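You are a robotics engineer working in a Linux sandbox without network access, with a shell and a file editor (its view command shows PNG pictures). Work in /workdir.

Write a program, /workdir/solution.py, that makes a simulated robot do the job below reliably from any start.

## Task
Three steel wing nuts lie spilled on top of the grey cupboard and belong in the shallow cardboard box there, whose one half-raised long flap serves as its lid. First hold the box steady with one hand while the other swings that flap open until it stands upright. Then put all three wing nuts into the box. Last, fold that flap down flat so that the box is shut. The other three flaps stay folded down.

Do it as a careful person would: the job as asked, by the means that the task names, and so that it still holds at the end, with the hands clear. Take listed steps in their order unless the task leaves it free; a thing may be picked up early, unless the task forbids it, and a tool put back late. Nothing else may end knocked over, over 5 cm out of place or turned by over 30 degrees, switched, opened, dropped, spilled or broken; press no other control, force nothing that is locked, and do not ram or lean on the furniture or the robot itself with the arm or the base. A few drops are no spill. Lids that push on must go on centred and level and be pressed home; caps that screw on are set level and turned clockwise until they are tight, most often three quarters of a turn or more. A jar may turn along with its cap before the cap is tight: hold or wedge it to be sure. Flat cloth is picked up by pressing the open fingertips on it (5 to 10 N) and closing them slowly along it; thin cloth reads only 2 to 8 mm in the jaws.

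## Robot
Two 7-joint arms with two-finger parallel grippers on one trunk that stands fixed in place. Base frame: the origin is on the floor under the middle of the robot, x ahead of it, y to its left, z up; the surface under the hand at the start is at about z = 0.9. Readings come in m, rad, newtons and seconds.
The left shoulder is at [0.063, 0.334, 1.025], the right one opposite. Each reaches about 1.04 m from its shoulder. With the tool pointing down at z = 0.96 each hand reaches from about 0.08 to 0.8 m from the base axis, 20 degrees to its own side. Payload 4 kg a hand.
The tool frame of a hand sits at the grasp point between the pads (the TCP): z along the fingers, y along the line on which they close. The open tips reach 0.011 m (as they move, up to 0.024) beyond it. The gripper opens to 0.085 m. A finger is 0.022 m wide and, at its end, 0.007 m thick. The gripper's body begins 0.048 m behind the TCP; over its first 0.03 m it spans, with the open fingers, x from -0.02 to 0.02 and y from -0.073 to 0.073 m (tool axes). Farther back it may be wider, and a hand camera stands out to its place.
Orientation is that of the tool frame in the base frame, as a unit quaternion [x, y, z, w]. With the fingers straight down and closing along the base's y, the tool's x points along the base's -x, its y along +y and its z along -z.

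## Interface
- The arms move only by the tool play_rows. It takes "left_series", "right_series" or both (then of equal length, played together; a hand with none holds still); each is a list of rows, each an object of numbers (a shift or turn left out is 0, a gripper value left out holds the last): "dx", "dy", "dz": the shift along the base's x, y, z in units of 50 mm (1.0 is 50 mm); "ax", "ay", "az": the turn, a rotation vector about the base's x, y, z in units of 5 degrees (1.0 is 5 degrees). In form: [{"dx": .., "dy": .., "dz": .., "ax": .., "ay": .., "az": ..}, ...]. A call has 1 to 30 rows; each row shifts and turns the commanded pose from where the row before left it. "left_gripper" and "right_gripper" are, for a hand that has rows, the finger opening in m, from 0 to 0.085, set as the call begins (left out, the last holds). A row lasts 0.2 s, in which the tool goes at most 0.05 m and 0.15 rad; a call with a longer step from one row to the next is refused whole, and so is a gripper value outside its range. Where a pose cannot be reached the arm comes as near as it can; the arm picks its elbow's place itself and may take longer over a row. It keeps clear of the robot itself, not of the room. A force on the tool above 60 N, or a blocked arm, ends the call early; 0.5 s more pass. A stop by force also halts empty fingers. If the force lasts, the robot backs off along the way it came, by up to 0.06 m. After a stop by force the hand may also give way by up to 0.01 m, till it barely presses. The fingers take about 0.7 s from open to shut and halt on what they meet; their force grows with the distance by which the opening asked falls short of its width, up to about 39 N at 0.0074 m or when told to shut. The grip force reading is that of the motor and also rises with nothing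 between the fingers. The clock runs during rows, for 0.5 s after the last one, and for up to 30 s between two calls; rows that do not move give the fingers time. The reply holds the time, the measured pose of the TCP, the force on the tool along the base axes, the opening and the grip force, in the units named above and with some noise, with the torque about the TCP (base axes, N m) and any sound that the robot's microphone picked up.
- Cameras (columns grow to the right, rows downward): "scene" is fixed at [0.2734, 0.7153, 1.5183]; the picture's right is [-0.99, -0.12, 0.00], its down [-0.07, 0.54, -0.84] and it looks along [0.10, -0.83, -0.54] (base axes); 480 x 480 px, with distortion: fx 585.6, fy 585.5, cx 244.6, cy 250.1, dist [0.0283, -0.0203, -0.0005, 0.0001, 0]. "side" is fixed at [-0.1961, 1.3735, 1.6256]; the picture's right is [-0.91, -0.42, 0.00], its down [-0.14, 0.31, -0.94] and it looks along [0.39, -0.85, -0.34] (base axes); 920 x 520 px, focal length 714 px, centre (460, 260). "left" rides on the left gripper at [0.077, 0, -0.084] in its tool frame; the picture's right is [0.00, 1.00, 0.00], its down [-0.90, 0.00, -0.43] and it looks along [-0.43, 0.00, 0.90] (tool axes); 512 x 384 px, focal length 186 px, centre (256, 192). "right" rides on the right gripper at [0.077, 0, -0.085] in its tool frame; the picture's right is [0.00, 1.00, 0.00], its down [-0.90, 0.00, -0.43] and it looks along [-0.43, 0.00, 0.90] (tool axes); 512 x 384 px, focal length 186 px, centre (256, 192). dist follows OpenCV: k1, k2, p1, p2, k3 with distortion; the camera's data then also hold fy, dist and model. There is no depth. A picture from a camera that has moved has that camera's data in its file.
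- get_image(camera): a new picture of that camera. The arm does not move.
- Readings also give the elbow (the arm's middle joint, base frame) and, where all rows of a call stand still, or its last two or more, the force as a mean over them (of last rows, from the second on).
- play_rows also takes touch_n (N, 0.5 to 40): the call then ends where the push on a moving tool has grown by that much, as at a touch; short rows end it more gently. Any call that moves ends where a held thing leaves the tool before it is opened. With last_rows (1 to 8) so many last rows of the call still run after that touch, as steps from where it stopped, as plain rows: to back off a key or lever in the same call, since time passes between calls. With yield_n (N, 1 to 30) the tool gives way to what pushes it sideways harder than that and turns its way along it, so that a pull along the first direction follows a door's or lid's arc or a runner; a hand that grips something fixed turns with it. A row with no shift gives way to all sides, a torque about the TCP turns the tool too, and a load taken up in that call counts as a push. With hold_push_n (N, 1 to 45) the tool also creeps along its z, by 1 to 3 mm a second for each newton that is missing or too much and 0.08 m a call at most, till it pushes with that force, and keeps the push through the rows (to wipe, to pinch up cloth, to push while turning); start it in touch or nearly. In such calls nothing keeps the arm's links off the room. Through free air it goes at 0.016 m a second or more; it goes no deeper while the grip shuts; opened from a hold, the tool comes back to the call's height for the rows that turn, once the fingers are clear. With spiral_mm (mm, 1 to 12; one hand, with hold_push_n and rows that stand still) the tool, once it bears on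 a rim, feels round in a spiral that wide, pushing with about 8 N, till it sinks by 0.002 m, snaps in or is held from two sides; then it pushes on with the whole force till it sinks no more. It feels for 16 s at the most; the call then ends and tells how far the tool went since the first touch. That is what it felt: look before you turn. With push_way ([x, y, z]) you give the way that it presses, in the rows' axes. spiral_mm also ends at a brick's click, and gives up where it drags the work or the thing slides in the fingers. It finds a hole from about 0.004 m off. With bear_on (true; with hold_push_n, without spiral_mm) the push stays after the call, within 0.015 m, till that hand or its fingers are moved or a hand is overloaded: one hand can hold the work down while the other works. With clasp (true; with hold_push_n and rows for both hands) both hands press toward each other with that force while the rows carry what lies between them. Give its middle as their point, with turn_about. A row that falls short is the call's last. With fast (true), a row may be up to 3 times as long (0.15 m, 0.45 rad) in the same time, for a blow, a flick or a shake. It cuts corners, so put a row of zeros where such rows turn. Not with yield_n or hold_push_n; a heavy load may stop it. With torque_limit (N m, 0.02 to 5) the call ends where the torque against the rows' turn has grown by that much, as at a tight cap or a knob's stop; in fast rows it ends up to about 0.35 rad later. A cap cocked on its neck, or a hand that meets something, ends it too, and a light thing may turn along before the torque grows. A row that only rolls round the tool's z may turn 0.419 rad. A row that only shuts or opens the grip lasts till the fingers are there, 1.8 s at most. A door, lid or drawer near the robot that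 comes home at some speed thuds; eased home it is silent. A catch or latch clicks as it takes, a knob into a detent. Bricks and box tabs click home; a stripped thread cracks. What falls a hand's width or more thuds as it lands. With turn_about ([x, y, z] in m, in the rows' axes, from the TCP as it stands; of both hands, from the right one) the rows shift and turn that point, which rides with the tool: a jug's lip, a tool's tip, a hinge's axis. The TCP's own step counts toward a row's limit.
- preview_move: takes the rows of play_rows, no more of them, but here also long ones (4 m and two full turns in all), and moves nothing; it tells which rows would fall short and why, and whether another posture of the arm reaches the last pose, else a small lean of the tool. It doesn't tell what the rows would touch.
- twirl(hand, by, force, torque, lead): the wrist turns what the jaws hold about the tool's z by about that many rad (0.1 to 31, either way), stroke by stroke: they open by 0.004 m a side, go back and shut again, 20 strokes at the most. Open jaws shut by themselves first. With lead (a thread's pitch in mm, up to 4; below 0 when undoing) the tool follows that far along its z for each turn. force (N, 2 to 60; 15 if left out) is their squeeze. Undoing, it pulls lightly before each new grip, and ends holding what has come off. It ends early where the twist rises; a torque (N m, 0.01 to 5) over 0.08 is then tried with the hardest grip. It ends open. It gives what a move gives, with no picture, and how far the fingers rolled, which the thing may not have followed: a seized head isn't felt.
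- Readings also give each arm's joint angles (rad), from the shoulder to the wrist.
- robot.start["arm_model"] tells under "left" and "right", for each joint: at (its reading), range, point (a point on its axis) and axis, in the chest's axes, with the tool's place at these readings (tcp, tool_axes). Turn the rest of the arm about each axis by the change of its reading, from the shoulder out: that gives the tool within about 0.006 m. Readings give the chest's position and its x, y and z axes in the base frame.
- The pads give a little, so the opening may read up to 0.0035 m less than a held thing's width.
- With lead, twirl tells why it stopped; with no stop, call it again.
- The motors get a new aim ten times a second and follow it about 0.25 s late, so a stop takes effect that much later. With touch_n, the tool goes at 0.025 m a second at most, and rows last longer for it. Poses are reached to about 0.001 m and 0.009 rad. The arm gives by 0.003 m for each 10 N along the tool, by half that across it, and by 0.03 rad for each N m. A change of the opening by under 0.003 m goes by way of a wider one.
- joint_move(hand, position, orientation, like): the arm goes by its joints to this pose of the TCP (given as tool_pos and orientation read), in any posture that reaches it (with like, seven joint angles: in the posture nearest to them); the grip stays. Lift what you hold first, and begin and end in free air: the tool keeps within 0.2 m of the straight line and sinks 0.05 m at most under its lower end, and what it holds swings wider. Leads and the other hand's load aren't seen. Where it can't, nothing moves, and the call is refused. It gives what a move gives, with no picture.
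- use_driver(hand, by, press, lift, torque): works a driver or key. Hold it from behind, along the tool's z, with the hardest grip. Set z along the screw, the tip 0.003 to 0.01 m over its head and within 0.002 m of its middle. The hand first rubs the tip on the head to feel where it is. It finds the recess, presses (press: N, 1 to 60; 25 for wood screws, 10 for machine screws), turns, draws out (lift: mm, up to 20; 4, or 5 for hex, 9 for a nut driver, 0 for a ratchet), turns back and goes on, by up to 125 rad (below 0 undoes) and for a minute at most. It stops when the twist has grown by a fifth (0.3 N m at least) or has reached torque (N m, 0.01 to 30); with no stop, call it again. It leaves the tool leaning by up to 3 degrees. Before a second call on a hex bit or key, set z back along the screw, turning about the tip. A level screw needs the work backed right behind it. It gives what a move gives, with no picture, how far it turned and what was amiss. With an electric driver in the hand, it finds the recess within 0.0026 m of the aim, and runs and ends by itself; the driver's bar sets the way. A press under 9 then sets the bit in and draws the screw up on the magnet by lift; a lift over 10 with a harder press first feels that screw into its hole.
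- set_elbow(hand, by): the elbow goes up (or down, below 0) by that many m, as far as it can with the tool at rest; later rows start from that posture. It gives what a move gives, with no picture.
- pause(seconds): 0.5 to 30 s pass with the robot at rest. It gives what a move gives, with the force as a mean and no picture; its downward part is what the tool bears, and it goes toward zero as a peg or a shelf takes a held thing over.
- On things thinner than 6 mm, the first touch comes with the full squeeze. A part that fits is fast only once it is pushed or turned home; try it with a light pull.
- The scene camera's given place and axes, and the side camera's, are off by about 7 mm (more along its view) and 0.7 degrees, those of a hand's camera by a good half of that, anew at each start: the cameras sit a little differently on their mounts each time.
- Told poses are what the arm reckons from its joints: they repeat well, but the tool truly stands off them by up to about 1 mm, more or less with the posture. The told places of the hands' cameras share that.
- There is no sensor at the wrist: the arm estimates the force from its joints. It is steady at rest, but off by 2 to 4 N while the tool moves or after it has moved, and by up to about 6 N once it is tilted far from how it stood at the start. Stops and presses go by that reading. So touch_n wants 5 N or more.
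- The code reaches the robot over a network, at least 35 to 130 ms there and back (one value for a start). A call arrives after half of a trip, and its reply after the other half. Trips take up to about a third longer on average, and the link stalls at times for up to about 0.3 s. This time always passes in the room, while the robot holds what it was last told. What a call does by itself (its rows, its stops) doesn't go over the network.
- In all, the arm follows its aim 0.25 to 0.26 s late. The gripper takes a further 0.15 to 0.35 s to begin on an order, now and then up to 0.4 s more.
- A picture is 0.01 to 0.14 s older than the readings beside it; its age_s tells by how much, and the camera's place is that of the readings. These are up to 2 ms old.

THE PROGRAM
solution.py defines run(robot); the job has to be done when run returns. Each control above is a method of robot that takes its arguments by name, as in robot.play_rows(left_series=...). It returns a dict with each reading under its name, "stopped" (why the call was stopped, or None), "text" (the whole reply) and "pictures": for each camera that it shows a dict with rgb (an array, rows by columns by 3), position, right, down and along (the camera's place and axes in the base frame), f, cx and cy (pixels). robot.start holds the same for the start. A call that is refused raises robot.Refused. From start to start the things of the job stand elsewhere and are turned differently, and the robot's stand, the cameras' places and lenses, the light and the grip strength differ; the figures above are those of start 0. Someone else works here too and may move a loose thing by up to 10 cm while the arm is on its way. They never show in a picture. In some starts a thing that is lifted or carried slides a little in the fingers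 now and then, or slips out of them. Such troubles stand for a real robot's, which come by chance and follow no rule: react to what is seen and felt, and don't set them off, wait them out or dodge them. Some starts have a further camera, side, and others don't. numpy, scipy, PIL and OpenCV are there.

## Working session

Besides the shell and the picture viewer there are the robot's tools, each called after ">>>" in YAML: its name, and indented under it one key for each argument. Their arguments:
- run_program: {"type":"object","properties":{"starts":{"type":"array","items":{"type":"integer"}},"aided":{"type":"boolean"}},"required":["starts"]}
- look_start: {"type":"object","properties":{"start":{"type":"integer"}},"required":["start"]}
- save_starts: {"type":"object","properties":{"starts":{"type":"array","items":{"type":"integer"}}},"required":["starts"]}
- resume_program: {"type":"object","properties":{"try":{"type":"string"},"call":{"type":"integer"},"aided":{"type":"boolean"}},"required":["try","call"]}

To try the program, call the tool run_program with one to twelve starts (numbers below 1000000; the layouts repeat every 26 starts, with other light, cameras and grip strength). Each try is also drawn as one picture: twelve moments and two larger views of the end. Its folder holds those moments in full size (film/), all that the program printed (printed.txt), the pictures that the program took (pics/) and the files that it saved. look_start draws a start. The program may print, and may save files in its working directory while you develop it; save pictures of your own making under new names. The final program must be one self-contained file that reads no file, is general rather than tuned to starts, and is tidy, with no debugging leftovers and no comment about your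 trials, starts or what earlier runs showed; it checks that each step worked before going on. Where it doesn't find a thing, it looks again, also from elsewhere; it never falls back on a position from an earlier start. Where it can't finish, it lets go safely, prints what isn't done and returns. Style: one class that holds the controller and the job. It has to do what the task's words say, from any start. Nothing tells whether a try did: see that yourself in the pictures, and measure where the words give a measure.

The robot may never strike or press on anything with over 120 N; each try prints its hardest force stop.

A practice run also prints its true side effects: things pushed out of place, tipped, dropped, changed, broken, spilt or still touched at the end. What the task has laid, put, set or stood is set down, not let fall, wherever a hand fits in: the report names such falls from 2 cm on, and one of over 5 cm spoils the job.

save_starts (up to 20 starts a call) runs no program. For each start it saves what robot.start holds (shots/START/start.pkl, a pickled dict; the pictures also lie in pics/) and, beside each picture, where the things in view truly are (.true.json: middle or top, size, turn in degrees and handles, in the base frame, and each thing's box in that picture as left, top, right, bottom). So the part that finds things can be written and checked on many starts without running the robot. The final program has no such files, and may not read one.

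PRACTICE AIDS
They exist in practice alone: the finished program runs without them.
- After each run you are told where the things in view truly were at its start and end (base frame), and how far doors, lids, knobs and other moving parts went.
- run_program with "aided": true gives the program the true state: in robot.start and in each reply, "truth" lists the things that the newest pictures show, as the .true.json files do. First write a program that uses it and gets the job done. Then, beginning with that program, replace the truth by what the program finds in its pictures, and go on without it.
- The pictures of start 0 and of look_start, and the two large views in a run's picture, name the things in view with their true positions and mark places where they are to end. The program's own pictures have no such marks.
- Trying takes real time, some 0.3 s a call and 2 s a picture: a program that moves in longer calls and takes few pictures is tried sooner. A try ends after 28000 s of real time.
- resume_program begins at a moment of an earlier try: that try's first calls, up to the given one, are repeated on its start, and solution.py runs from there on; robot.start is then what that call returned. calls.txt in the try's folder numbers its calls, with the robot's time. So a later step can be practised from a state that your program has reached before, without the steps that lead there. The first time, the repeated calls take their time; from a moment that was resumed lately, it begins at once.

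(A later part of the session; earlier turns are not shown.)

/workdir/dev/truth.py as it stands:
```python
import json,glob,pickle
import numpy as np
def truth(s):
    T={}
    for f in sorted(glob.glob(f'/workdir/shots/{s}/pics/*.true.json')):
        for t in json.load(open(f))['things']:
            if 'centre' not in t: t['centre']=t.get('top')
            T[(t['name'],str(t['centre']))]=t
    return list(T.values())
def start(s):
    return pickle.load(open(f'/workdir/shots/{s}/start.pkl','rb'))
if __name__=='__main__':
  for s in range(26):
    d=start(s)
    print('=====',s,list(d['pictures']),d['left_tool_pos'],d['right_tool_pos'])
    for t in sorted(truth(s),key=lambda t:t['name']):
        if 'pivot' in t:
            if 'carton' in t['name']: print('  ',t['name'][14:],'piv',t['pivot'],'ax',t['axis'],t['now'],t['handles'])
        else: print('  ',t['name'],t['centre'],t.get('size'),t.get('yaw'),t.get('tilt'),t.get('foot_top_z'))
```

```bash
cd /workdir; cat > dev/mont.py <<'E'
import sys,cv2,numpy as np
from truth import *
def mont(ims,cols,out,scale=1):
    h=max(i.shape[0] for i in ims); w=max(i.shape[1] for i in ims)
    rows=(len(ims)+cols-1)//cols
    M=np.zeros((rows*h,cols*w,3),np.uint8)
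    for k,i in enumerate(ims):
        M[k//cols*h:k//cols*h+i.shape[0],k%cols*w:k%cols*w+i.shape[1]]=i
    if scale!=1: M=cv2.resize(M,None,fx=scale,fy=scale,interpolation=cv2.INTER_AREA if scale<1 else cv2.INTER_CUBIC)
    cv2.imwrite(out,M)
if __name__=='__main__':
    cam=sys.argv[1]; a,b=int(sys.argv[2]),int(sys.argv[3])
    ims=[]
    for s in range(a,b):
        im=start(s)['pictures'][cam]['rgb'][...,::-1].copy()
        cv2.putText(im,str(s),(5,25),0,0.8,(0,255,255),2); ims.append(im)
    mont(ims,4,f'/workdir/dev/m_{cam}_{a}.png')
E
cd dev; python3 mont.py left 0 12; python3 mont.py scene 0 12; python3 mont.py right 12 24
python3 - <<'E'
from truth import *
for s in range(26,40):
    d=start(s)
    print(s,list(d['pictures']),d['left_tool_pos'],[ (t['centre'],t['yaw']) for t in truth(s) if t['name'] in('wing nut','sample carton')])
for s in range(40):
    d=start(s)
    print(s,d['pictures']['scene']['position'],d['pictures']['scene']['along'],d['pictures']['scene']['rgb'].shape,d['pictures']['left']['f'],d['pictures']['left']['rgb'].shape,d['pictures']['right']['f'],d['pictures']['left']['rgb'].mean().round(), d['pictures']['side']['position'])
E
```

```text
26 ['scene', 'right', 'left', 'side'] [0.3468, 0.147, 1.2134] [([0.56, -0.086, 0.937], 90.0), ([0.405, 0.057, 0.91], -99.0), ([0.56, -0.086, 0.908], 90.0), ([0.388, 0.123, 0.91], -59.0), ([0.421, 0.226, 0.91], 63.0)]
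27 ['scene', 'right', 'left', 'side'] [0.3649, 0.0927, 1.1933] [([0.56, -0.148, 0.937], 90.0), ([0.427, -0.152, 0.91], 92.0), ([0.56, -0.148, 0.908], 90.0), ([0.492, 0.119, 0.91], 168.0), ([0.394, 0.081, 0.91], 61.0)]
28 ['scene', 'right', 'left', 'side'] [0.3638, 0.0966, 1.2006] [([0.612, -0.125, 0.937], 85.0), ([0.389, -0.189, 0.91], -59.0), ([0.357, -0.093, 0.91], 103.0), ([0.345, 0.188, 0.91], -138.0)]
29 ['scene', 'right', 'left', 'side'] [0.3686, 0.075, 1.1661] [([0.518, -0.05, 0.937], 90.0), ([0.309, -0.036, 0.91], -127.0), ([0.359, -0.152, 0.91], 28.0), ([0.352, 0.02, 0.91], 98.0)]
30 ['scene', 'right', 'left', 'side'] [0.3662, 0.0856, 1.1663] [([0.56, -0.105, 0.937], 90.0), ([0.417, -0.083, 0.91], 93.0), ([0.453, 0.132, 0.91], -170.0), ([0.472, 0.214, 0.91], 78.0)]
31 ['scene', 'right', 'left', 'side'] [0.3407, 0.1601, 1.2217] [([0.579, -0.054, 0.937], 93.0), ([0.387, -0.058, 0.91], 28.0), ([0.579, -0.054, 0.908], 93.0), ([0.432, 0.217, 0.91], 70.0), ([0.419, 0.093, 0.91], 177.0)]
32 ['scene', 'right', 'left', 'side'] [0.3728, 0.0521, 1.2007] [([0.56, -0.156, 0.937], 90.0), ([0.384, -0.257, 0.91], 166.0), ([0.323, 0.067, 0.91], 111.0), ([0.32, -0.217, 0.91], -83.0)]
33 ['scene', 'right', 'left', 'side'] [0.3705, 0.0665, 1.1889] [([0.61, -0.166, 0.937], 90.0), ([0.44, -0.113, 0.91], -54.0), ([0.61, -0.166, 0.908], 90.0), ([0.363, 0.096, 0.91], -47.0), ([0.524, 0.139, 0.91], -54.0)]
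34 ['scene', 'right', 'left', 'side'] [0.3521, 0.1329, 1.2037] [([0.606, -0.087, 0.937], 91.0), ([0.394, -0.019, 0.91], 62.0), ([0.606, -0.087, 0.908], 91.0), ([0.381, 0.119, 0.91], 51.0), ([0.372, 0.258, 0.91], -155.0)]
35 ['scene', 'right', 'left', 'side'] [0.3707, 0.0635, 1.1663] [([0.528, -0.182, 0.937], 85.0), ([0.338, -0.076, 0.91], 58.0), ([0.528, -0.182, 0.908], 85.0), ([0.359, -0.225, 0.91], -11.0), ([0.517, 0.158, 0.91], 55.0)]
36 ['scene', 'right', 'left', 'side'] [0.3547, 0.126, 1.1659] [([0.542, -0.05, 0.937], 90.0), ([0.368, -0.243, 0.91], -47.0), ([0.542, -0.05, 0.908], 90.0), ([0.403, -0.107, 0.91], -141.0), ([0.373, 0.152, 0.91], 39.0)]
37 ['scene', 'right', 'left', 'side'] [0.344, 0.1522, 1.2112] [([0.56, -0.077, 0.937], 90.0), ([0.353, 0.02, 0.91], -75.0), ([0.56, -0.077, 0.908], 90.0), ([0.399, 0.171, 0.91], -84.0), ([0.533, 0.199, 0.91], 180.0)]
38 ['scene', 'right', 'left', 'side'] [0.3623, 0.101, 1.1659] [([0.556, -0.071, 0.937], 85.0), ([0.391, -0.11, 0.91], 153.0), ([0.388, 0.043, 0.91], 125.0), ([0.387, 0.215, 0.91], 6.0)]
39 ['scene', 'right', 'left', 'side'] [0.3532, 0.1299, 1.1666] [([0.674, -0.101, 0.937], 91.0), ([0.388, 0.076, 0.91], -120.0), ([0.438, -0.009, 0.91], 91.0), ([0.361, 0.233, 0.91], -61.0)]
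0 [0.2734 0.7153 1.5183] [ 0.1016 -0.8345 -0.5416] (480, 480, 3) 185.9 (384, 512, 3) 185.9 59.0 [-0.1961  1.3735  1.6256]
1 [0.537  0.4988 1.6798] [-0.1459 -0.6567 -0.7399] (480, 480, 3) 185.9 (384, 512, 3) 185.9 65.0 [-0.1367  0.8568  1.5323]
2 [0.4246 0.8359 1.9537] [-0.0182 -0.6899 -0.7237] (480, 480, 3) 185.9 (384, 512, 3) 185.9 51.0 [0.2825 0.7816 1.3275]
3 [0.5536 0.4248 1.7596] [-0.2193 -0.5163 -0.8278] (480, 480, 3) 185.9 (384, 512, 3) 185.9 54.0 [0.1563 0.7368 1.3184]
4 [0.4537 0.9337 1.8064] [-0.0419 -0.7814 -0.6226] (480, 480, 3) 185.9 (384, 512, 3) 185.9 55.0 [0.2008 0.7639 1.2799]
5 [0.4471 0.7196 1.5414] [-0.0683 -0.8172 -0.5722] (480, 480, 3) 185.9 (384, 512, 3) 185.9 52.0 [-0.1189  1.4702  1.3939]
6 [0.5934 0.3862 1.7752] [-0.2946 -0.5445 -0.7853] (480, 480, 3) 185.9 (384, 512, 3) 185.9 65.0 [0.2516 0.7309 1.2395]
7 [0.4751 0.5685 1.6612] [-0.1114 -0.7057 -0.6997] (480, 480, 3) 185.9 (384, 512, 3) 185.9 56.0 [-0.2252  0.9195  1.3072]
8 [ 0.5705 -0.5303  1.808 ] [-0.069   0.5101 -0.8574] (480, 480, 3) 185.9 (384, 512, 3) 185.9 52.0 [0.225  0.822  1.3154]
9 [ 0.5903 -0.6582  1.7587] [-0.2026  0.4909 -0.8474] (480, 480, 3) 185.9 (384, 512, 3) 185.9 61.0 [-0.2356 -0.6761  1.3916]
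10 [ 0.5725 -0.6138  1.6746] [-0.2338  0.6032 -0.7626] (480, 480, 3) 185.9 (384, 512, 3) 185.9 61.0 [0.5056 0.7091 1.4133]
11 [0.4339 0.8225 1.9427] [-0.0494 -0.6726 -0.7384] (480, 480, 3) 185.9 (384, 512, 3) 185.9 61.0 [-0.0065  0.6991  1.2758]
12 [0.5934 0.4523 1.7812] [-0.2043 -0.5149 -0.8325] (480, 480, 3) 185.9 (384, 512, 3) 185.9 53.0 [0.1332 0.7577 1.2628]
13 [0.2877 0.9207 1.9022] [ 0.1081 -0.7299 -0.6749] (480, 480, 3) 185.9 (384, 512, 3) 185.9 47.0 [-0.0731  0.6703  1.3057]
14 [ 0.6154 -0.5408  1.7278] [-0.1832  0.547  -0.8169] (480, 480, 3) 185.9 (384, 512, 3) 185.9 62.0 [-0.1711  0.9499  1.2738]
15 [0.6029 0.6153 1.5735] [-0.2388 -0.7433 -0.6249] (480, 480, 3) 185.9 (384, 512, 3) 185.9 52.0 [-0.4467  1.1922  1.5416]
16 [ 0.6028 -0.6571  1.6725] [-0.24    0.5925 -0.769 ] (480, 480, 3) 185.9 (384, 512, 3) 185.9 69.0 [0.3404 0.6652 1.4045]
17 [0.5455 0.8627 1.7126] [-0.1414 -0.8161 -0.5604] (480, 480, 3) 185.9 (384, 512, 3) 185.9 51.0 [0.1662 0.6431 1.2847]
18 [0.1664 0.9969 1.679 ] [ 0.2269 -0.8325 -0.5054] (480, 480, 3) 185.9 (384, 512, 3) 185.9 54.0 [-0.4377  1.2428  1.6162]
19 [0.1411 0.9017 1.8297] [ 0.2546 -0.7349 -0.6286] (480, 480, 3) 185.9 (384, 512, 3) 185.9 56.0 [-0.4631  1.2901  1.462 ]
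20 [ 0.6125 -0.631   1.7382] [-0.1911  0.5628 -0.8042] (480, 480, 3) 185.9 (384, 512, 3) 185.9 69.0 [0.3597 0.7088 1.4457]
21 [0.6204 0.9367 1.8527] [-0.1976 -0.7216 -0.6635] (480, 480, 3) 185.9 (384, 512, 3) 185.9 57.0 [0.1163 0.7586 1.4285]
22 [0.6337 0.7371 2.0824] [-0.0521 -0.5813 -0.812 ] (480, 480, 3) 185.9 (384, 512, 3) 185.9 57.0 [-0.0152  1.0715  1.415 ]
23 [0.6078 0.6777 1.5141] [-0.2875 -0.7781 -0.5584] (480, 480, 3) 185.9 (384, 512, 3) 185.9 53.0 [-0.1661  1.0444  1.2993]
24 [ 0.5561 -0.5193  1.7896] [-0.1645  0.4607 -0.8722] (480, 480, 3) 185.9 (384, 512, 3) 185.9 57.0 [0.3806 0.7516 1.4328]
25 [ 0.5151 -0.5989  1.7985] [-0.1311  0.5213 -0.8432] (480, 480, 3) 185.9 (384, 512, 3) 185.9 53.0 [-0.0262  0.7424  1.2861]
26 [0.5349 0.7115 1.5236] [-0.1838 -0.8191 -0.5435] (480, 480, 3) 185.9 (384, 512, 3) 185.9 56.0 [0.014  1.4138 1.708 ]
27 [0.6158 0.4103 1.7409] [-0.2369 -0.5476 -0.8025] (480, 480, 3) 185.9 (384, 512, 3) 185.9 51.0 [0.259  0.6963 1.3069]
28 [0.5344 0.6879 1.5609] [-0.1309 -0.8095 -0.5723] (480, 480, 3) 185.9 (384, 512, 3) 185.9 55.0 [-0.7863  1.6301  1.5881]
29 [ 0.024  -0.6412  1.6016] [ 0.5191  0.6306 -0.577 ] (480, 480, 3) 185.9 (384, 512, 3) 185.9 57.0 [0.1617 0.7417 1.3041]
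30 [ 0.4004 -0.5658  1.7769] [ 0.0187  0.5596 -0.8285] (480, 480, 3) 185.9 (384, 512, 3) 185.9 62.0 [0.0069 0.6844 1.2816]
31 [0.5039 0.9362 1.8398] [-0.0879 -0.7539 -0.651 ] (480, 480, 3) 185.9 (384, 512, 3) 185.9 58.0 [0.1893 0.7862 1.2985]
32 [-0.2405 -0.4768  2.0885] [ 0.5267  0.32   -0.7875] (480, 480, 3) 185.9 (384, 512, 3) 185.9 58.0 [0.4119 0.7152 1.3459]
33 [0.5674 0.8995 1.7897] [-0.1549 -0.7815 -0.6044] (480, 480, 3) 185.9 (384, 512, 3) 185.9 67.0 [0.0916 0.6383 1.4338]
34 [0.5681 0.4768 1.826 ] [-0.1566 -0.484  -0.8609] (480, 480, 3) 185.9 (384, 512, 3) 185.9 57.0 [-0.0658  1.0447  1.5106]
35 [ 0.6091 -0.6368  1.7696] [-0.1761  0.4857 -0.8562] (480, 480, 3) 185.9 (384, 512, 3) 185.9 56.0 [0.5177 0.7302 1.3041]
36 [0.6437 0.8897 1.7664] [-0.1887 -0.7702 -0.6093] (480, 480, 3) 185.9 (384, 512, 3) 185.9 59.0 [-0.1591  0.8909  1.5619]
37 [0.6003 0.4976 1.7319] [-0.2375 -0.5457 -0.8037] (480, 480, 3) 185.9 (384, 512, 3) 185.9 59.0 [-0.0119  0.7043  1.2359]
38 [0.4916 0.5435 1.7273] [-0.11   -0.6111 -0.7838] (480, 480, 3) 185.9 (384, 512, 3) 185.9 55.0 [-0.0758  1.0426  1.3358]
39 [0.5628 0.5329 1.8032] [-0.1133 -0.5564 -0.8231] (480, 480, 3) 185.9 (384, 512, 3) 185.9 61.0 [-0.2146  0.989   1.3805]
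```

View /workdir/dev/m_left_0.png

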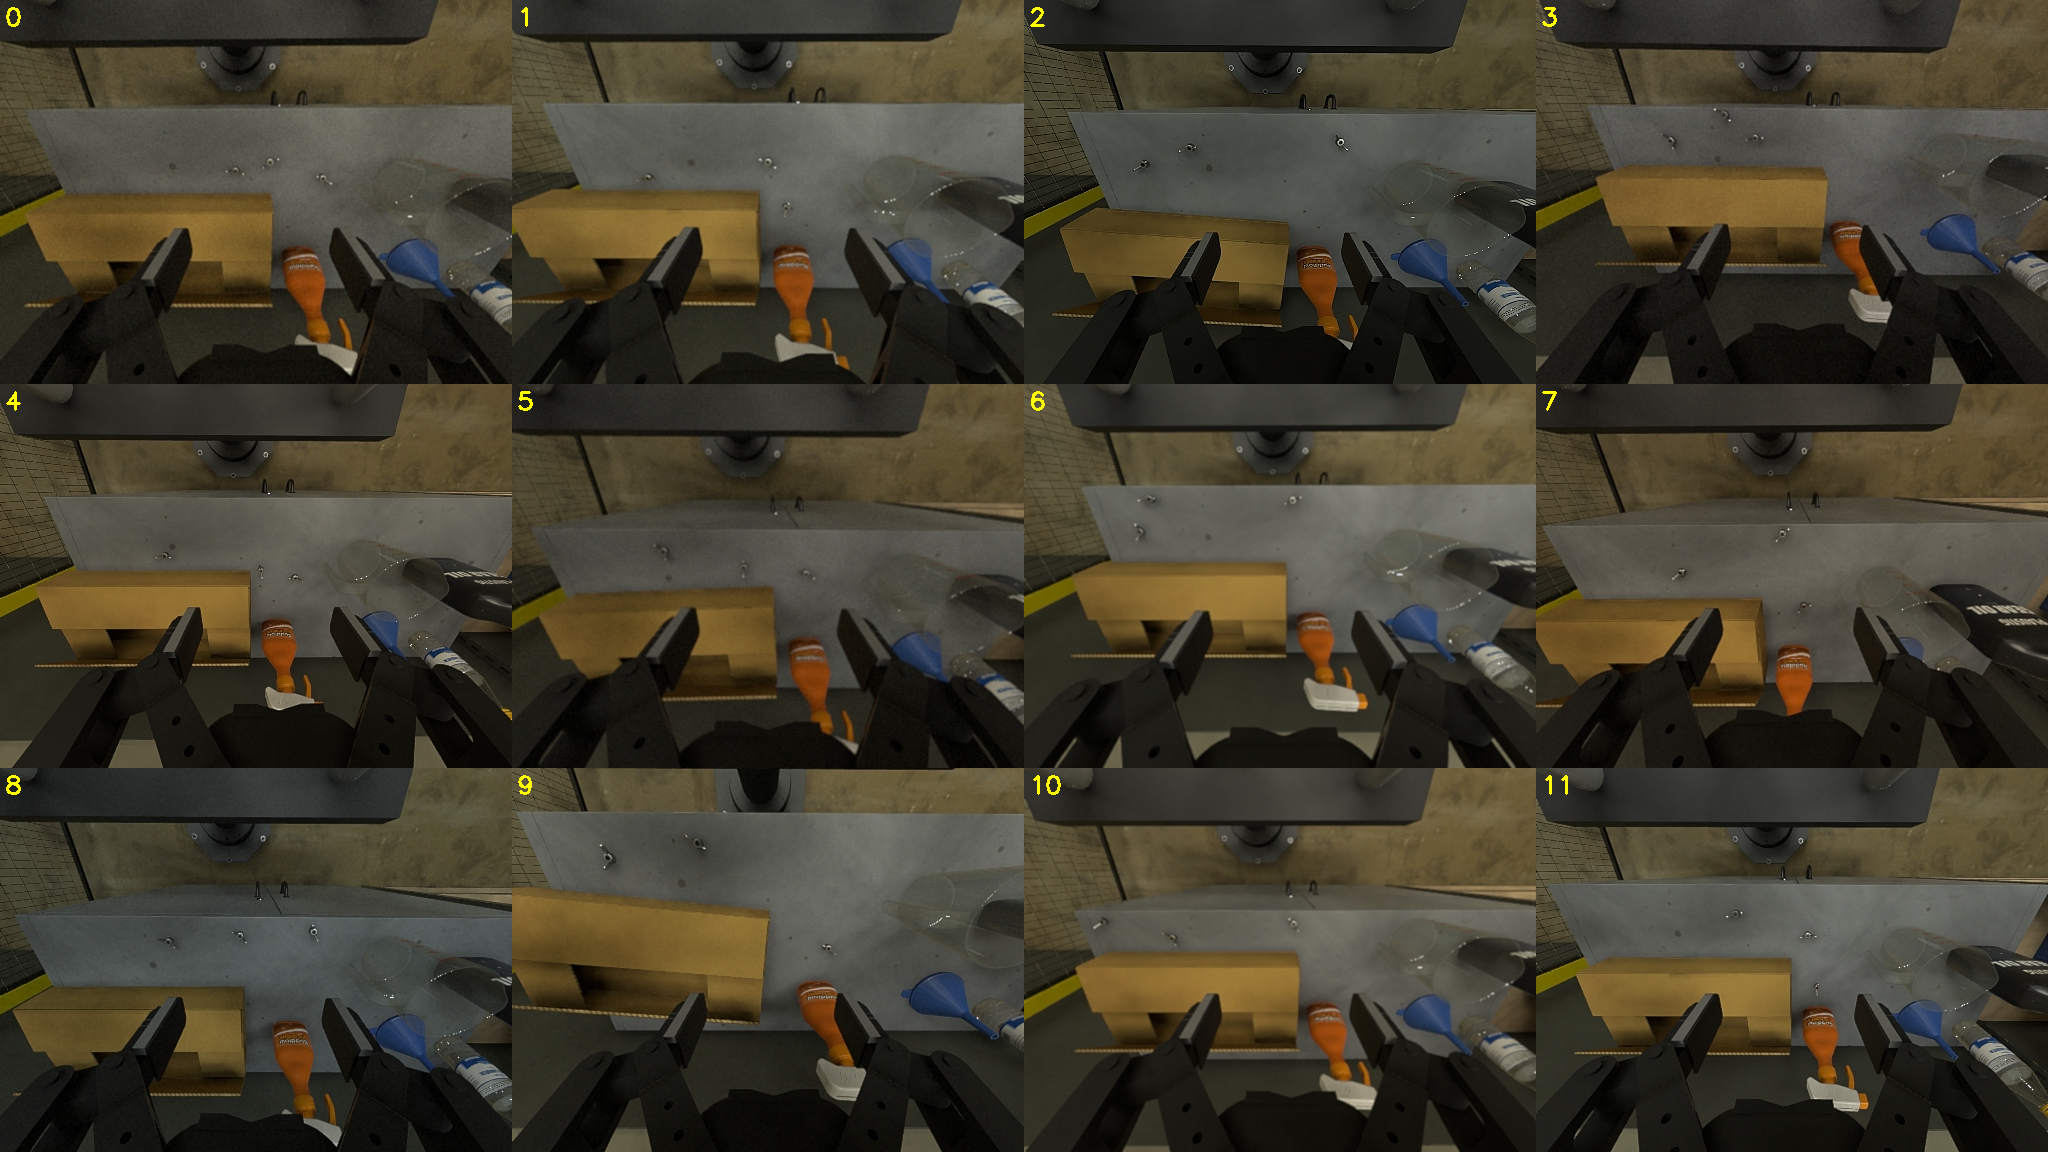

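View /workdir/dev/m_scene_0.png

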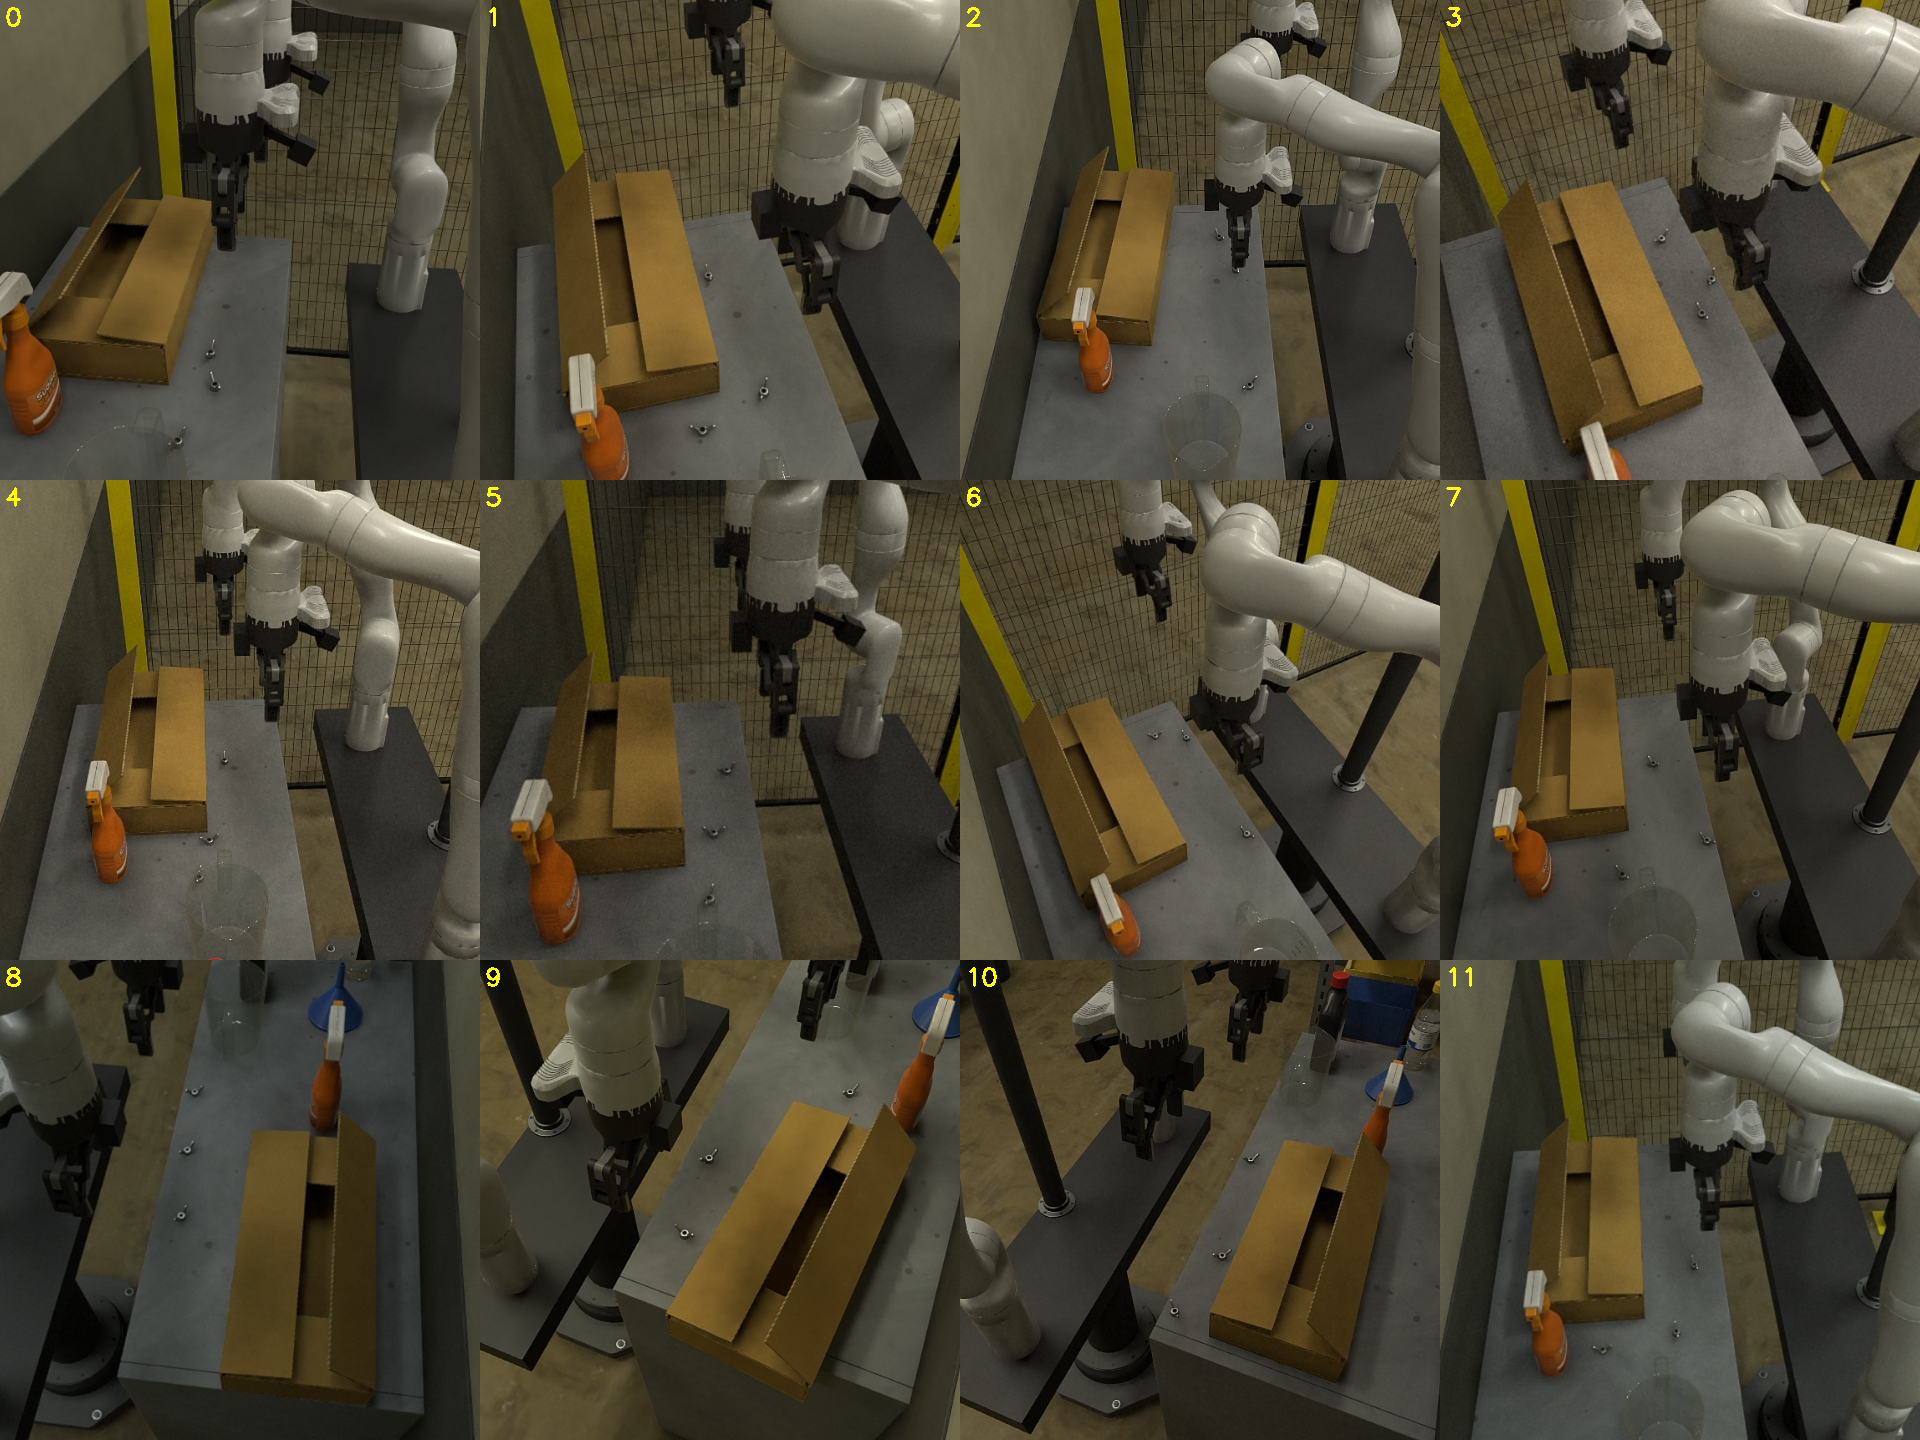

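```bash
cd /workdir/dev; cat > geo.py <<'E'
import numpy as np,cv2
def proj(p,P):
    P=np.asarray(P,float)-np.asarray(p['position'])
    z=P@np.asarray(p['along']); x=P@np.asarray(p['right'])/z; y=P@np.asarray(p['down'])/z
    if 'dist' in p:
        k1,k2,p1,p2,k3=p['dist']; r=x*x+y*y; k=1+k1*r+k2*r*r+k3*r**3
        x,y=x*k+2*p1*x*y+p2*(r+2*x*x),y*k+p1*(r+2*y*y)+2*p2*x*y
    return np.stack([p['cx']+p['f']*x,p['cy']+p.get('fy',p['f'])*y],-1)
def ortho(p,z,x0=0.2,x1=0.95,y0=-0.55,y1=0.65,res=0.001):
    xs=np.arange(x0,x1,res); ys=np.arange(y0,y1,res)
    X,Y=np.meshgrid(xs,ys,indexing='ij')
    uv=proj(p,np.stack([X,Y,np.full_like(X,z)],-1)).astype(np.float32)
    return cv2.remap(p['rgb'],uv[...,0]-0.5,uv[...,1]-0.5,cv2.INTER_CUBIC)
E
python3 - <<'E'
from truth import *
from mont import mont
import cv2
ims=[]
for s,c,b in [(22,'side',None),(13,'side',None),(10,'side',None),(9,'side',None)]:
    im=start(s)['pictures'][c]['rgb'][...,::-1].copy()
    im=np.clip(im*1.6,0,255).astype(np.uint8)
    ims.append(im)
mont(ims,2,'a.png')
E
```

```text
(no output)
```

View /workdir/dev/a.png

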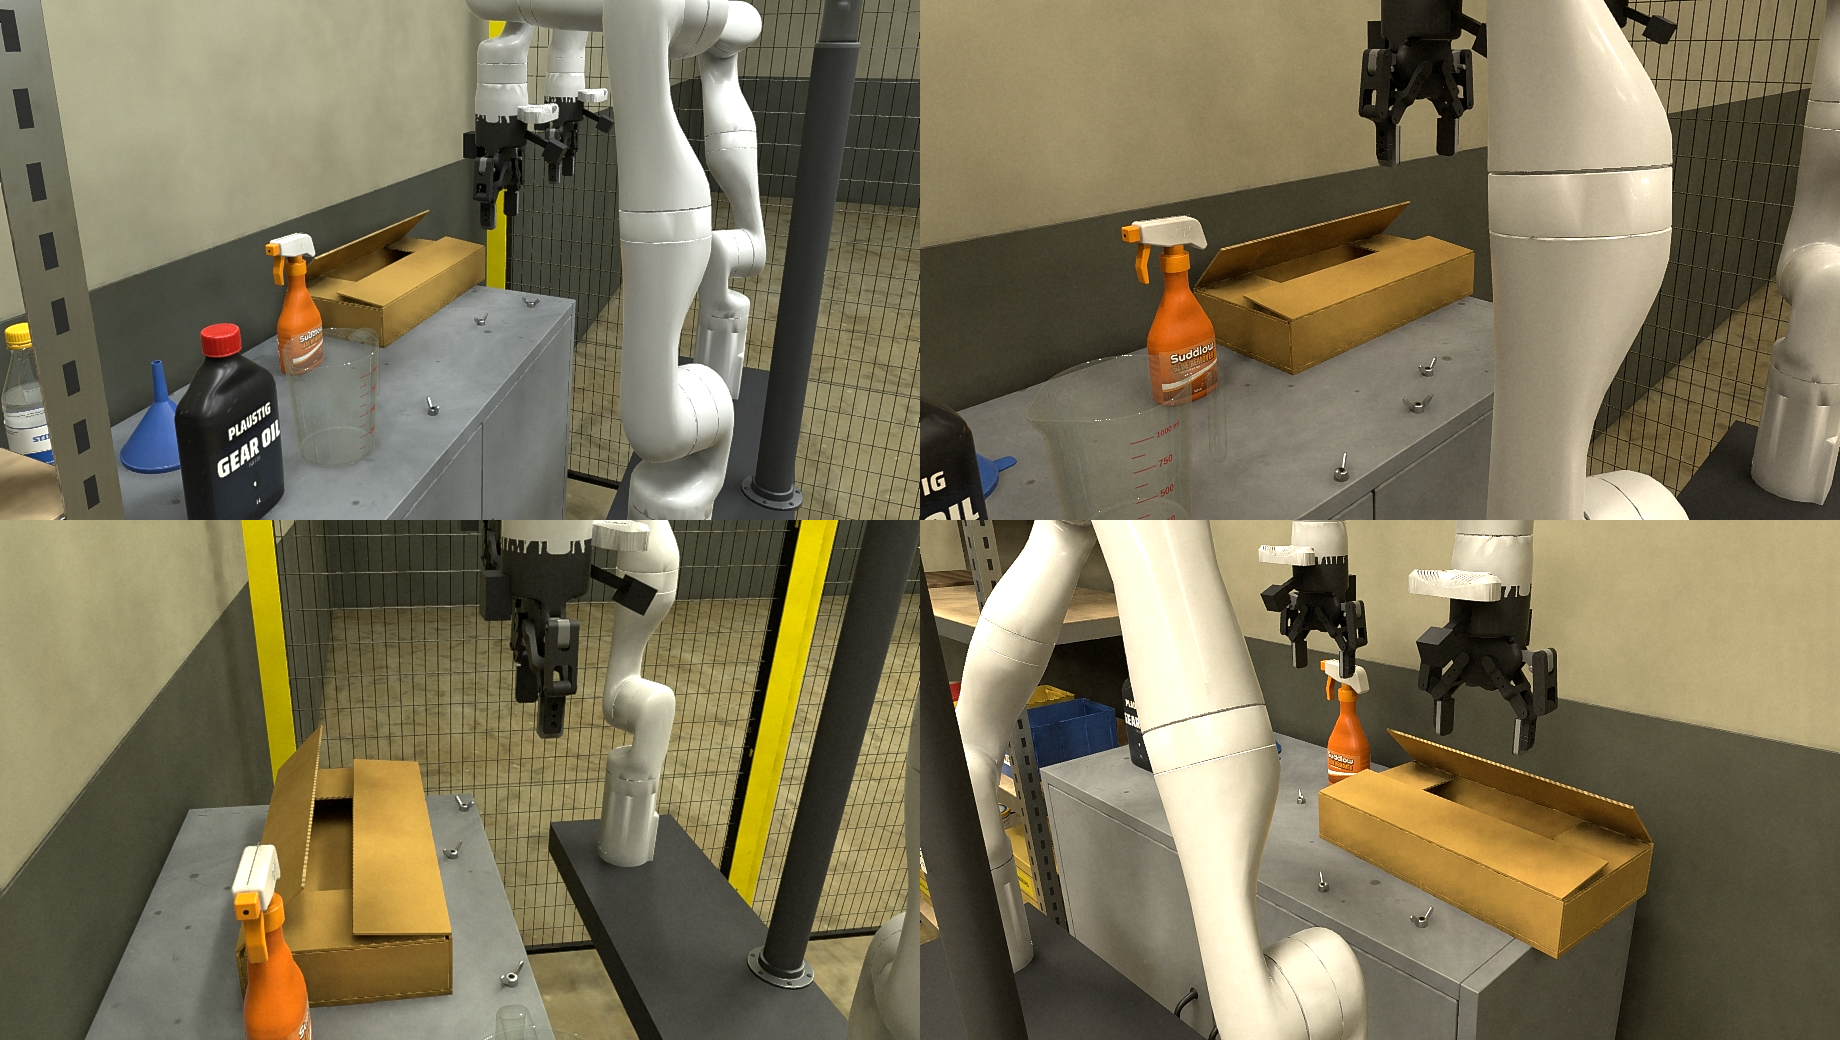

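```bash
cd /workdir; cat > dev/base.py <<'E'
import numpy as np, pickle
from scipy.spatial.transform import Rotation as Rot
DOWN=Rot.from_quat([0,1,0,0])
class B:
    def __init__(s,robot):
        s.r=robot; s.last=robot.start
        s.cmd={h:(np.array(s.last[h+'_tool_pos'],float),Rot.from_quat(s.last[h+'_orientation'])) for h in('left','right')}
    def show(s,tag=''):
        r=s.last
        print(tag,'t',r['t'],'stop',r['stopped'])
        for h in('left','right'):
            if h+'_tool_pos' in r: print('   ',h,r[h+'_tool_pos'],r[h+'_orientation'],'F',r[h+'_wrist_force'],'w',r[h+'_gripper_width'],r[h+'_grasp_force'],r[h+'_joint angles'])
        for t in r.get('truth',[]) or []:
            if 'front flap' in t['name'] or 'back flap' in t['name']: print('      ',t['name'],t['now'],t['pivot'])
    def go(s,left=None,right=None,step=0.04,turn=0.12,lg=None,rg=None,still=0,**kw):
        goals={h:g for h,g in(('left',left),('right',right)) if g is not None}
        paths={}
        n=1
        for h,(p,R) in goals.items():
            p0,R0=s.cmd[h]
            n=max(n,int(np.ceil(np.linalg.norm(np.array(p)-p0)/step)),int(np.ceil((R*R0.inv()).magnitude()/turn)))
        a={}
        for h,(p,R) in goals.items():
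            p0,R0=s.cmd[h]
            d=(np.array(p)-p0)/n/0.05; w=np.degrees((R*R0.inv()).as_rotvec())/n/5
            a[h+'_series']=[dict(dx=d[0],dy=d[1],dz=d[2],ax=w[0],ay=w[1],az=w[2])]*n+[dict(dx=0)]*still
            s.cmd[h]=(np.array(p,float),R)
        if lg is not None:a['left_gripper']=lg
        if rg is not None:a['right_gripper']=rg
        s.last=s.r.play_rows(**a,**kw)
        if s.last['stopped']:
            for h in goals: s.cmd[h]=(np.array(s.last[h+'_tool_pos'],float),Rot.from_quat(s.last[h+'_orientation']))
        return s.last
    def pic(s,c):
        r=s.r.get_image(camera=c)
        return r['pictures'][c]
def RZ(d): return Rot.from_euler('z',d,degrees=True)
def RY(d): return Rot.from_euler('y',d,degrees=True)
def RX(d): return Rot.from_euler('x',d,degrees=True)
E
cat dev/base.py > solution.py; cat >> solution.py <<'E'
def run(robot):
    b=B(robot)
    print(robot.start['truth'])
    r=b.go(left=([0.40,0.15,1.25],DOWN),right=([0.40,-0.2,1.25],DOWN))
    print(r['text']); print(r.keys(), r['pictures'].keys())
    r=robot.get_image(camera='left'); print(r['text']); print(r.keys())
    b.pic('right')
    b.go(left=([0.45,0.15,1.25],RY(25)*DOWN),right=([0.45,-0.2,1.25],RY(25)*DOWN),lg=0.0,rg=0.0); b.show()
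    b.pic('left');b.pic('right')
    # right camera looks at left hand
    b.go(left=([0.40,0.10,1.20],DOWN),right=([0.40,-0.10,1.33],RX(60)*DOWN),lg=0.0,rg=0.085); b.show()
    b.pic('right');b.pic('side');b.pic('scene')
    b.go(left=([0.40,0.10,1.20],RZ(-90)*DOWN)); b.show()
    b.pic('right');b.pic('side');b.pic('scene')
    b.go(left=([0.40,0.10,1.20],RZ(-90)*DOWN),lg=0.05,still=4); b.show()
    b.pic('right');b.pic('side');b.pic('scene')
    print(robot.preview_move(left_series=[dict(az=18),dict(az=9),dict(az=9),dict(az=9)]))
E
```

```text
(no output)
```

>>> run_program:
  starts: [10]
  aided: true

```text
start 10: the program ran to its end; ended at 12 s after 19 calls; force stops 0; side effects: none; picture: runs/003_start10/film.png
truly, at the start (base frame, m): sample carton middle [0.542, -0.05, 0.937], turned 90.0 degrees; sample carton front flap middle [0.611, -0.05, 1.011], turned to 45.0 degrees (shut 90.0, open 0.0); wing nut middle [0.368, -0.243, 0.91], turned -47.0 degrees; sample carton top [0.542, -0.05, 0.908], turned 90.0 degrees; wing nut middle [0.403, -0.107, 0.91], turned -141.0 degrees; wing nut middle [0.373, 0.152, 0.91], turned 39.0 degrees; sample carton right flap middle [0.542, 0.113, 0.972], turned to 89.4 degrees (shut 90.0, open 0.0); sample carton back flap middle [0.486, -0.05, 0.982], turned to 84.0 degrees (shut 90.0, open 0.0); glue remover spray trigger middle [0.602, 0.271, 1.08], turned to -0.0 degrees (shut 0.0, open 20.0); sample carton left flap middle [0.542, -0.213, 0.972], turned to 89.4 degrees (shut 90.0, open 0.0); glue remover spray middle [0.602, 0.24, 1.012], turned -90.0 degrees; measuring jug middle [0.412, 0.4, 0.972], turned -90.0 degrees
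truly, at the end (base frame, m): sample carton middle [0.542, -0.05, 0.937], turned 90.0 degrees; sample carton front flap middle [0.611, -0.05, 1.011], turned to 45.0 degrees (shut 90.0, open 0.0); wing nut middle [0.368, -0.243, 0.91], turned -47.0 degrees; sample carton top [0.542, -0.05, 0.908], turned 90.0 degrees; wing nut middle [0.403, -0.107, 0.91], turned -141.0 degrees; wing nut middle [0.373, 0.152, 0.91], turned 39.0 degrees; sample carton right flap middle [0.542, 0.113, 0.972], turned to 89.4 degrees (shut 90.0, open 0.0); sample carton back flap middle [0.486, -0.05, 0.982], turned to 84.0 degrees (shut 90.0, open 0.0); glue remover spray trigger middle [0.602, 0.271, 1.08], turned to -0.0 degrees (shut 0.0, open 20.0); glue remover spray middle [0.602, 0.24, 1.012], turned -90.0 degrees; measuring jug middle [0.412, 0.4, 0.972], turned -90.0 degrees; sample carton left flap middle [0.542, -0.213, 0.972], turned to 89.4 degrees (shut 90.0, open 0.0)
truly, parts that move: sample carton front flap turns from 90 (shut) to 0 (open) degrees: 45 at the start, 45 to 45 on the way, 45 at the end; sample carton right flap turns from 90 (shut) to 0 (open) degrees: 89.4 at the start, 89.4 to 89.4 on the way, 89.4 at the end; sample carton back flap turns from 90 (shut) to 0 (open) degrees: 84 at the start, 84 to 84 on the way, 84 at the end; glue remover spray trigger turns from 0 (shut) to 20 (open) degrees: -0 at the start, -0 to -0 on the way, -0 at the end; sample carton left flap turns from 90 (shut) to 0 (open) degrees: 89.4 at the start, 89.4 to 89.4 on the way, 89.4 at the end
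 clear posture reaches the last pose from here; it does with the tool turned by [-0.017, -0.244, -0.07] rad about the base axes)', 'left hand would fall short': 'row 2, 3, 4 (row 2: joint 1 at its end (1 is at the shoulder); short by 0.002 m and 0.07 rad; no clear posture reaches the last pose from here; it does with the tool turned by [-0.017, -0.244, -0.07] rad about the base axes)', 'truth': [{'name': 'sample carton', 'centre': [0.542, -0.05, 0.937], 'size': [0.425, 0.21, 0.075], 'yaw': 90.0, 'tilt': 0, 'foot_top_z': [0.9, 0.975]}, {'name': 'sample carton front flap', 'centre': [0.611, -0.05, 1.011], 'handles': [[0.586, -0.05, 1.036]], 'moves': 'turns', 'axis': [0.0, -1.0, 0.0], 'pivot': [0.645, -0.05, 0.977], 'now': 45.0, 'shut_open': [90.0, 0.0]}, {'name': 'wing nut', 'centre': [0.368, -0.243, 0.91], 'size': [0.038, 0.012, 0.019], 'yaw': -47.0, 'tilt': 0, 'foot_top_z': [0.9, 0.919]}, {'name': 'sample carton', 'top': [0.542, -0.05, 0.908], 'size': [0.409, 0.194], 'yaw': 90.0}, {'name': 'wing nut', 'centre': [0.403, -0.107, 0.91], 'size': [0.038, 0.012, 0.019], 'yaw': -141.0, 'tilt': 0, 'foot_top_z': [0.9, 0.919]}, {'name': 'wing nut', 'centre': [0.373, 0.152, 0.91], 'size': [0.038, 0.012, 0.019], 'yaw': 39.0, 'tilt': 0, 'foot_top_z': [0.9, 0.919]}, {'name': 'sample carton right flap', 'centre': [0.542, 0.113, 0.972], 'handles': [[0.542, 0.078, 0.973]], 'moves': 'turns', 'axis': [1.0, 0.0, 0.0], 'pivot': [0.542, 0.161, 0.972], 'now': 89.4, 'shut_open': [90.0, 0.0]}, {'name': 'sample carton back flap', 'centre': [0.486, -0.05, 0.982], 'handles': [[0.522, -0.05, 0.986]], 'moves': 'turns', 'axis': [0.0, 1.0, 0.0], 'pivot': [0.439, -0.05, 0.977], 'now': 84.0, 'shut_open': [90.0, 0.0]}, {'name': 'glue remover spray trigger', 'centre': [0.602, 0.271, 1.08], 'handles': [[0.602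, 0.278, 1.075]], 'moves': 'turns', 'axis': [-1.0, 0.0, 0.0], 'pivot': [0.602, 0.267, 1.103], 'now': -0.0, 'shut_open': [0.0, 20.0]}, {'name': 'glue remover spray', 'centre': [0.602, 0.24, 1.012], 'size': [0.099, 0.052, 0.225], 'yaw': -90.0, 'tilt': 0, 'foot_top_z': [0.9, 1.125]}, {'name': 'measuring jug', 'centre': [0.412, 0.4, 0.972], 'size': [0.173, 0.12, 0.145], 'yaw': -90.0, 'tilt': 0, 'foot_top_z': [0.9, 1.045], 'handles': [[0.412, 0.32, 0.98]]}, {'name': 'sample carton left flap', 'centre': [0.542, -0.213, 0.972], 'handles': [[0.542, -0.178, 0.973]], 'moves': 'turns', 'axis': [-1.0, 0.0, 0.0], 'pivot': [0.542, -0.26, 0.972], 'now': 89.4, 'shut_open': [90.0, 0.0]}], 'pictures': {}}
```

```bash
cd /workdir; ls runs runs/003_start10 runs/003_start10/pics; cut -c1-700 runs/003_start10/printed.txt | tail -n +2; cat runs/003_start10/calls.txt | cut -c1-150
```

```text
runs:
003_start10

runs/003_start10:
calls.txt
film
film.png
pics
printed.txt
solution.py

runs/003_start10/pics:
000_left.json
000_left.png
000_right.json
000_right.png
000_scene.json
000_scene.png
000_side.json
000_side.png
002_left.json
002_left.png
003_right.json
003_right.png
005_left.json
005_left.png
006_right.json
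006_right.png
009_right.json
009_right.png
010_side.json
010_side.png
011_scene.json
011_scene.png
013_right.json
013_right.png
014_side.json
014_side.png
015_scene.json
015_scene.png
017_right.json
017_right.png
018_side.json
018_side.png
019_scene.json
019_scene.png
t: 1.0
left_tool_pos: [0.4004, 0.1503, 1.2504]
left_orientation: [0.0, 1.0, -0.001, -0.001]
left_wrist_force: [-0.8, -1.4, 0.4]
left_moment: [0.04, -0.2, -0.13]
left_gripper_width: 0.0852
left_grasp_force: 0.0
left_joint angles: [0.463, 0.234, -0.026, 0.927, 0.005, 1.983, 2.653]
left_elbow: [0.149, 0.2911, 1.434]
right_tool_pos: [0.4007, -0.2005, 1.251]
right_orientation: [-0.001, 1.0, 0.002, -0.001]
right_wrist_force: [-1.1, 0.4, 0.3]
right_moment: [-0.15, -0.16, 0.04]
right_gripper_width: 0.0852
right_grasp_force: 0.2
right_joint angles: [0.412, 0.176, 0.075, 0.998, -0.017, 1.969, 2.8]
right_elbow: [0.1301, -0.3051, 1.4391]
left joints allow a turn about the tool's z of: [0.349, -5.934]
right joints allow a turn about the tool's z of: [6.109, -0.175]
chest position: [-0.0, -0.0001, 1.0248]
chest axes: [[1.0, 0.0, 0.0001], [0.0, 1.0, 0.0], [-0.0001, 0.0, 1.0]]
dict_keys(['stopped', 'text', 't', 'left_tool_pos', 'left_orientation', 'left_wrist_force', 'left_moment', 'left_gripper_width', 'left_grasp_force', 'left_joint angles', 'left_elbow', 'right_tool_pos', 'right_orientation', 'right_wrist_force', 'right_moment', 'right_gripper_width', 'right_grasp_force', 'right_joint angles', 'right_elbow', "left joints allow a turn about the tool's z of", "right joints allow a turn about the tool's z of", 'chest position', 'chest axes', 'truth', 'pictures']) dict_keys([])
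taken
dict_keys(['stopped', 'text', 'taken', 'truth', 'pictures'])
 t 2.5 stop None
    left [0.4073, 0.1507, 1.2492] [0.001, 1.0, -0.003, -0.03] F [-0.7, -1.6, -0.6] w 0.0 18.0 [0.435, 0.29, -0.023, 0.853, -0.03, 2.047, 2.674]
    right [0.4085, -0.2005, 1.2499] [0.002, 0.999, 0.0, -0.037] F [1.7, 1.2, 0.1] w 0.0 18.0 [0.258, 0.257, -0.119, 0.901, 0.003, 2.053, 2.766]
       sample carton front flap 45.0 [0.645, -0.05, 0.977]
       sample carton back flap 84.0 [0.439, -0.05, 0.977]
 t 5.2 stop None
    left [0.3576, 0.1004, 1.2] [0.001, 0.982, -0.003, 0.187] F [-0.4, -1.5, -0.1] w 0.0 18.4 [0.677, -0.042, -0.197, 1.475, 0.276, 1.457, 2.269]
    right [0.3588, -0.0998, 1.3295] [0.092, 0.851, 0.492, 0.157] F [-0.5, 1.1, 0.6] w 0.0852 0.0 [0.014, -0.297, 0.077, 1.719, -1.0, 1.335, 3.042]
       sample carton front flap 45.0 [0.645, -0.05, 0.977]
       sample carton back flap 84.0 [0.439, -0.05, 0.977]
 t 9.6 stop None
    left [0.3578, 0.1006, 1.1994] [0.696, 0.693, -0.136, 0.128] F [0.7, -0.7, 0.6] w 0.0 18.3 [2.805, -0.969, 0.726, 1.429, 0.881, 1.957, 3.065]
    right [0.3589, -0.1001, 1.3299] [0.091, 0.852, 0.491, 0.157] F [0.0, -0.2, -0.1] w 0.0852 0.0 [0.014, -0.297, 0.077, 1.717, -0.998, 1.337, 3.042]
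       sample carton front flap 45.0 [0.645, -0.05, 0.977]
       sample carton back flap 84.0 [0.439, -0.05, 0.977]
 t 11.9 stop None
    left [0.3577, 0.1008, 1.1995] [0.696, 0.694, -0.135, 0.127] F [0.5, -0.6, 0.6] w 0.05 0.1 [2.803, -0.965, 0.73, 1.428, 0.881, 1.955, 3.065]
    right [0.3589, -0.1001, 1.3298] [0.09, 0.852, 0.492, 0.157] F [0.1, 0.8, -0.6] w 0.0852 0.0 [0.014, -0.295, 0.079, 1.717, -1.0, 1.337, 3.042]
       sample carton front flap 45.0 [0.645, -0.05, 0.977]
       sample carton back flap 84.0 [0.439, -0.05, 0.977]
{'stopped': None, 'text': 'left hand would fall short: row 2, 3, 4 (row 2: joint 1 at its end (1 is at the shoulder); short by 0.002 m and 0.07 rad; no clear posture reaches the last pose from here; it does with the tool turned by [-0.017, -0.244, -0.07] rad about the base axes)', 'left hand would fall short': 'row 2, 3, 4 (row 2: joint 1 at its end (1 is at the shoulder); short by 0.002 m and 0.07 rad; no clear posture reaches the last pose from here; it does with the tool turned by [-0.017, -0.244, -0.07] rad about the base axes)', 'truth': [{'name': 'sample carton', 'centre': [0.542, -0.05, 0.937], 'size': [0.425, 0.21, 0.075], 'yaw': 90.0, 'tilt': 0, 'foot_top_z': [0.9, 0.975]}, {'name':
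1 1.0 s play_rows
2 1.0 s get_image
3 1.1 s get_image
4 2.5 s play_rows
5 2.6 s get_image
6 2.7 s get_image
7 5.2 s play_rows
8 5.3 s get_image
9 5.3 s get_image
10 5.4 s get_image
11 9.6 s play_rows
12 9.7 s get_image
13 9.7 s get_image
14 9.8 s get_image
15 11.9 s play_rows
16 12.0 s get_image
17 12.1 s get_image
18 12.1 s get_image
19 12.2 s preview_move
```

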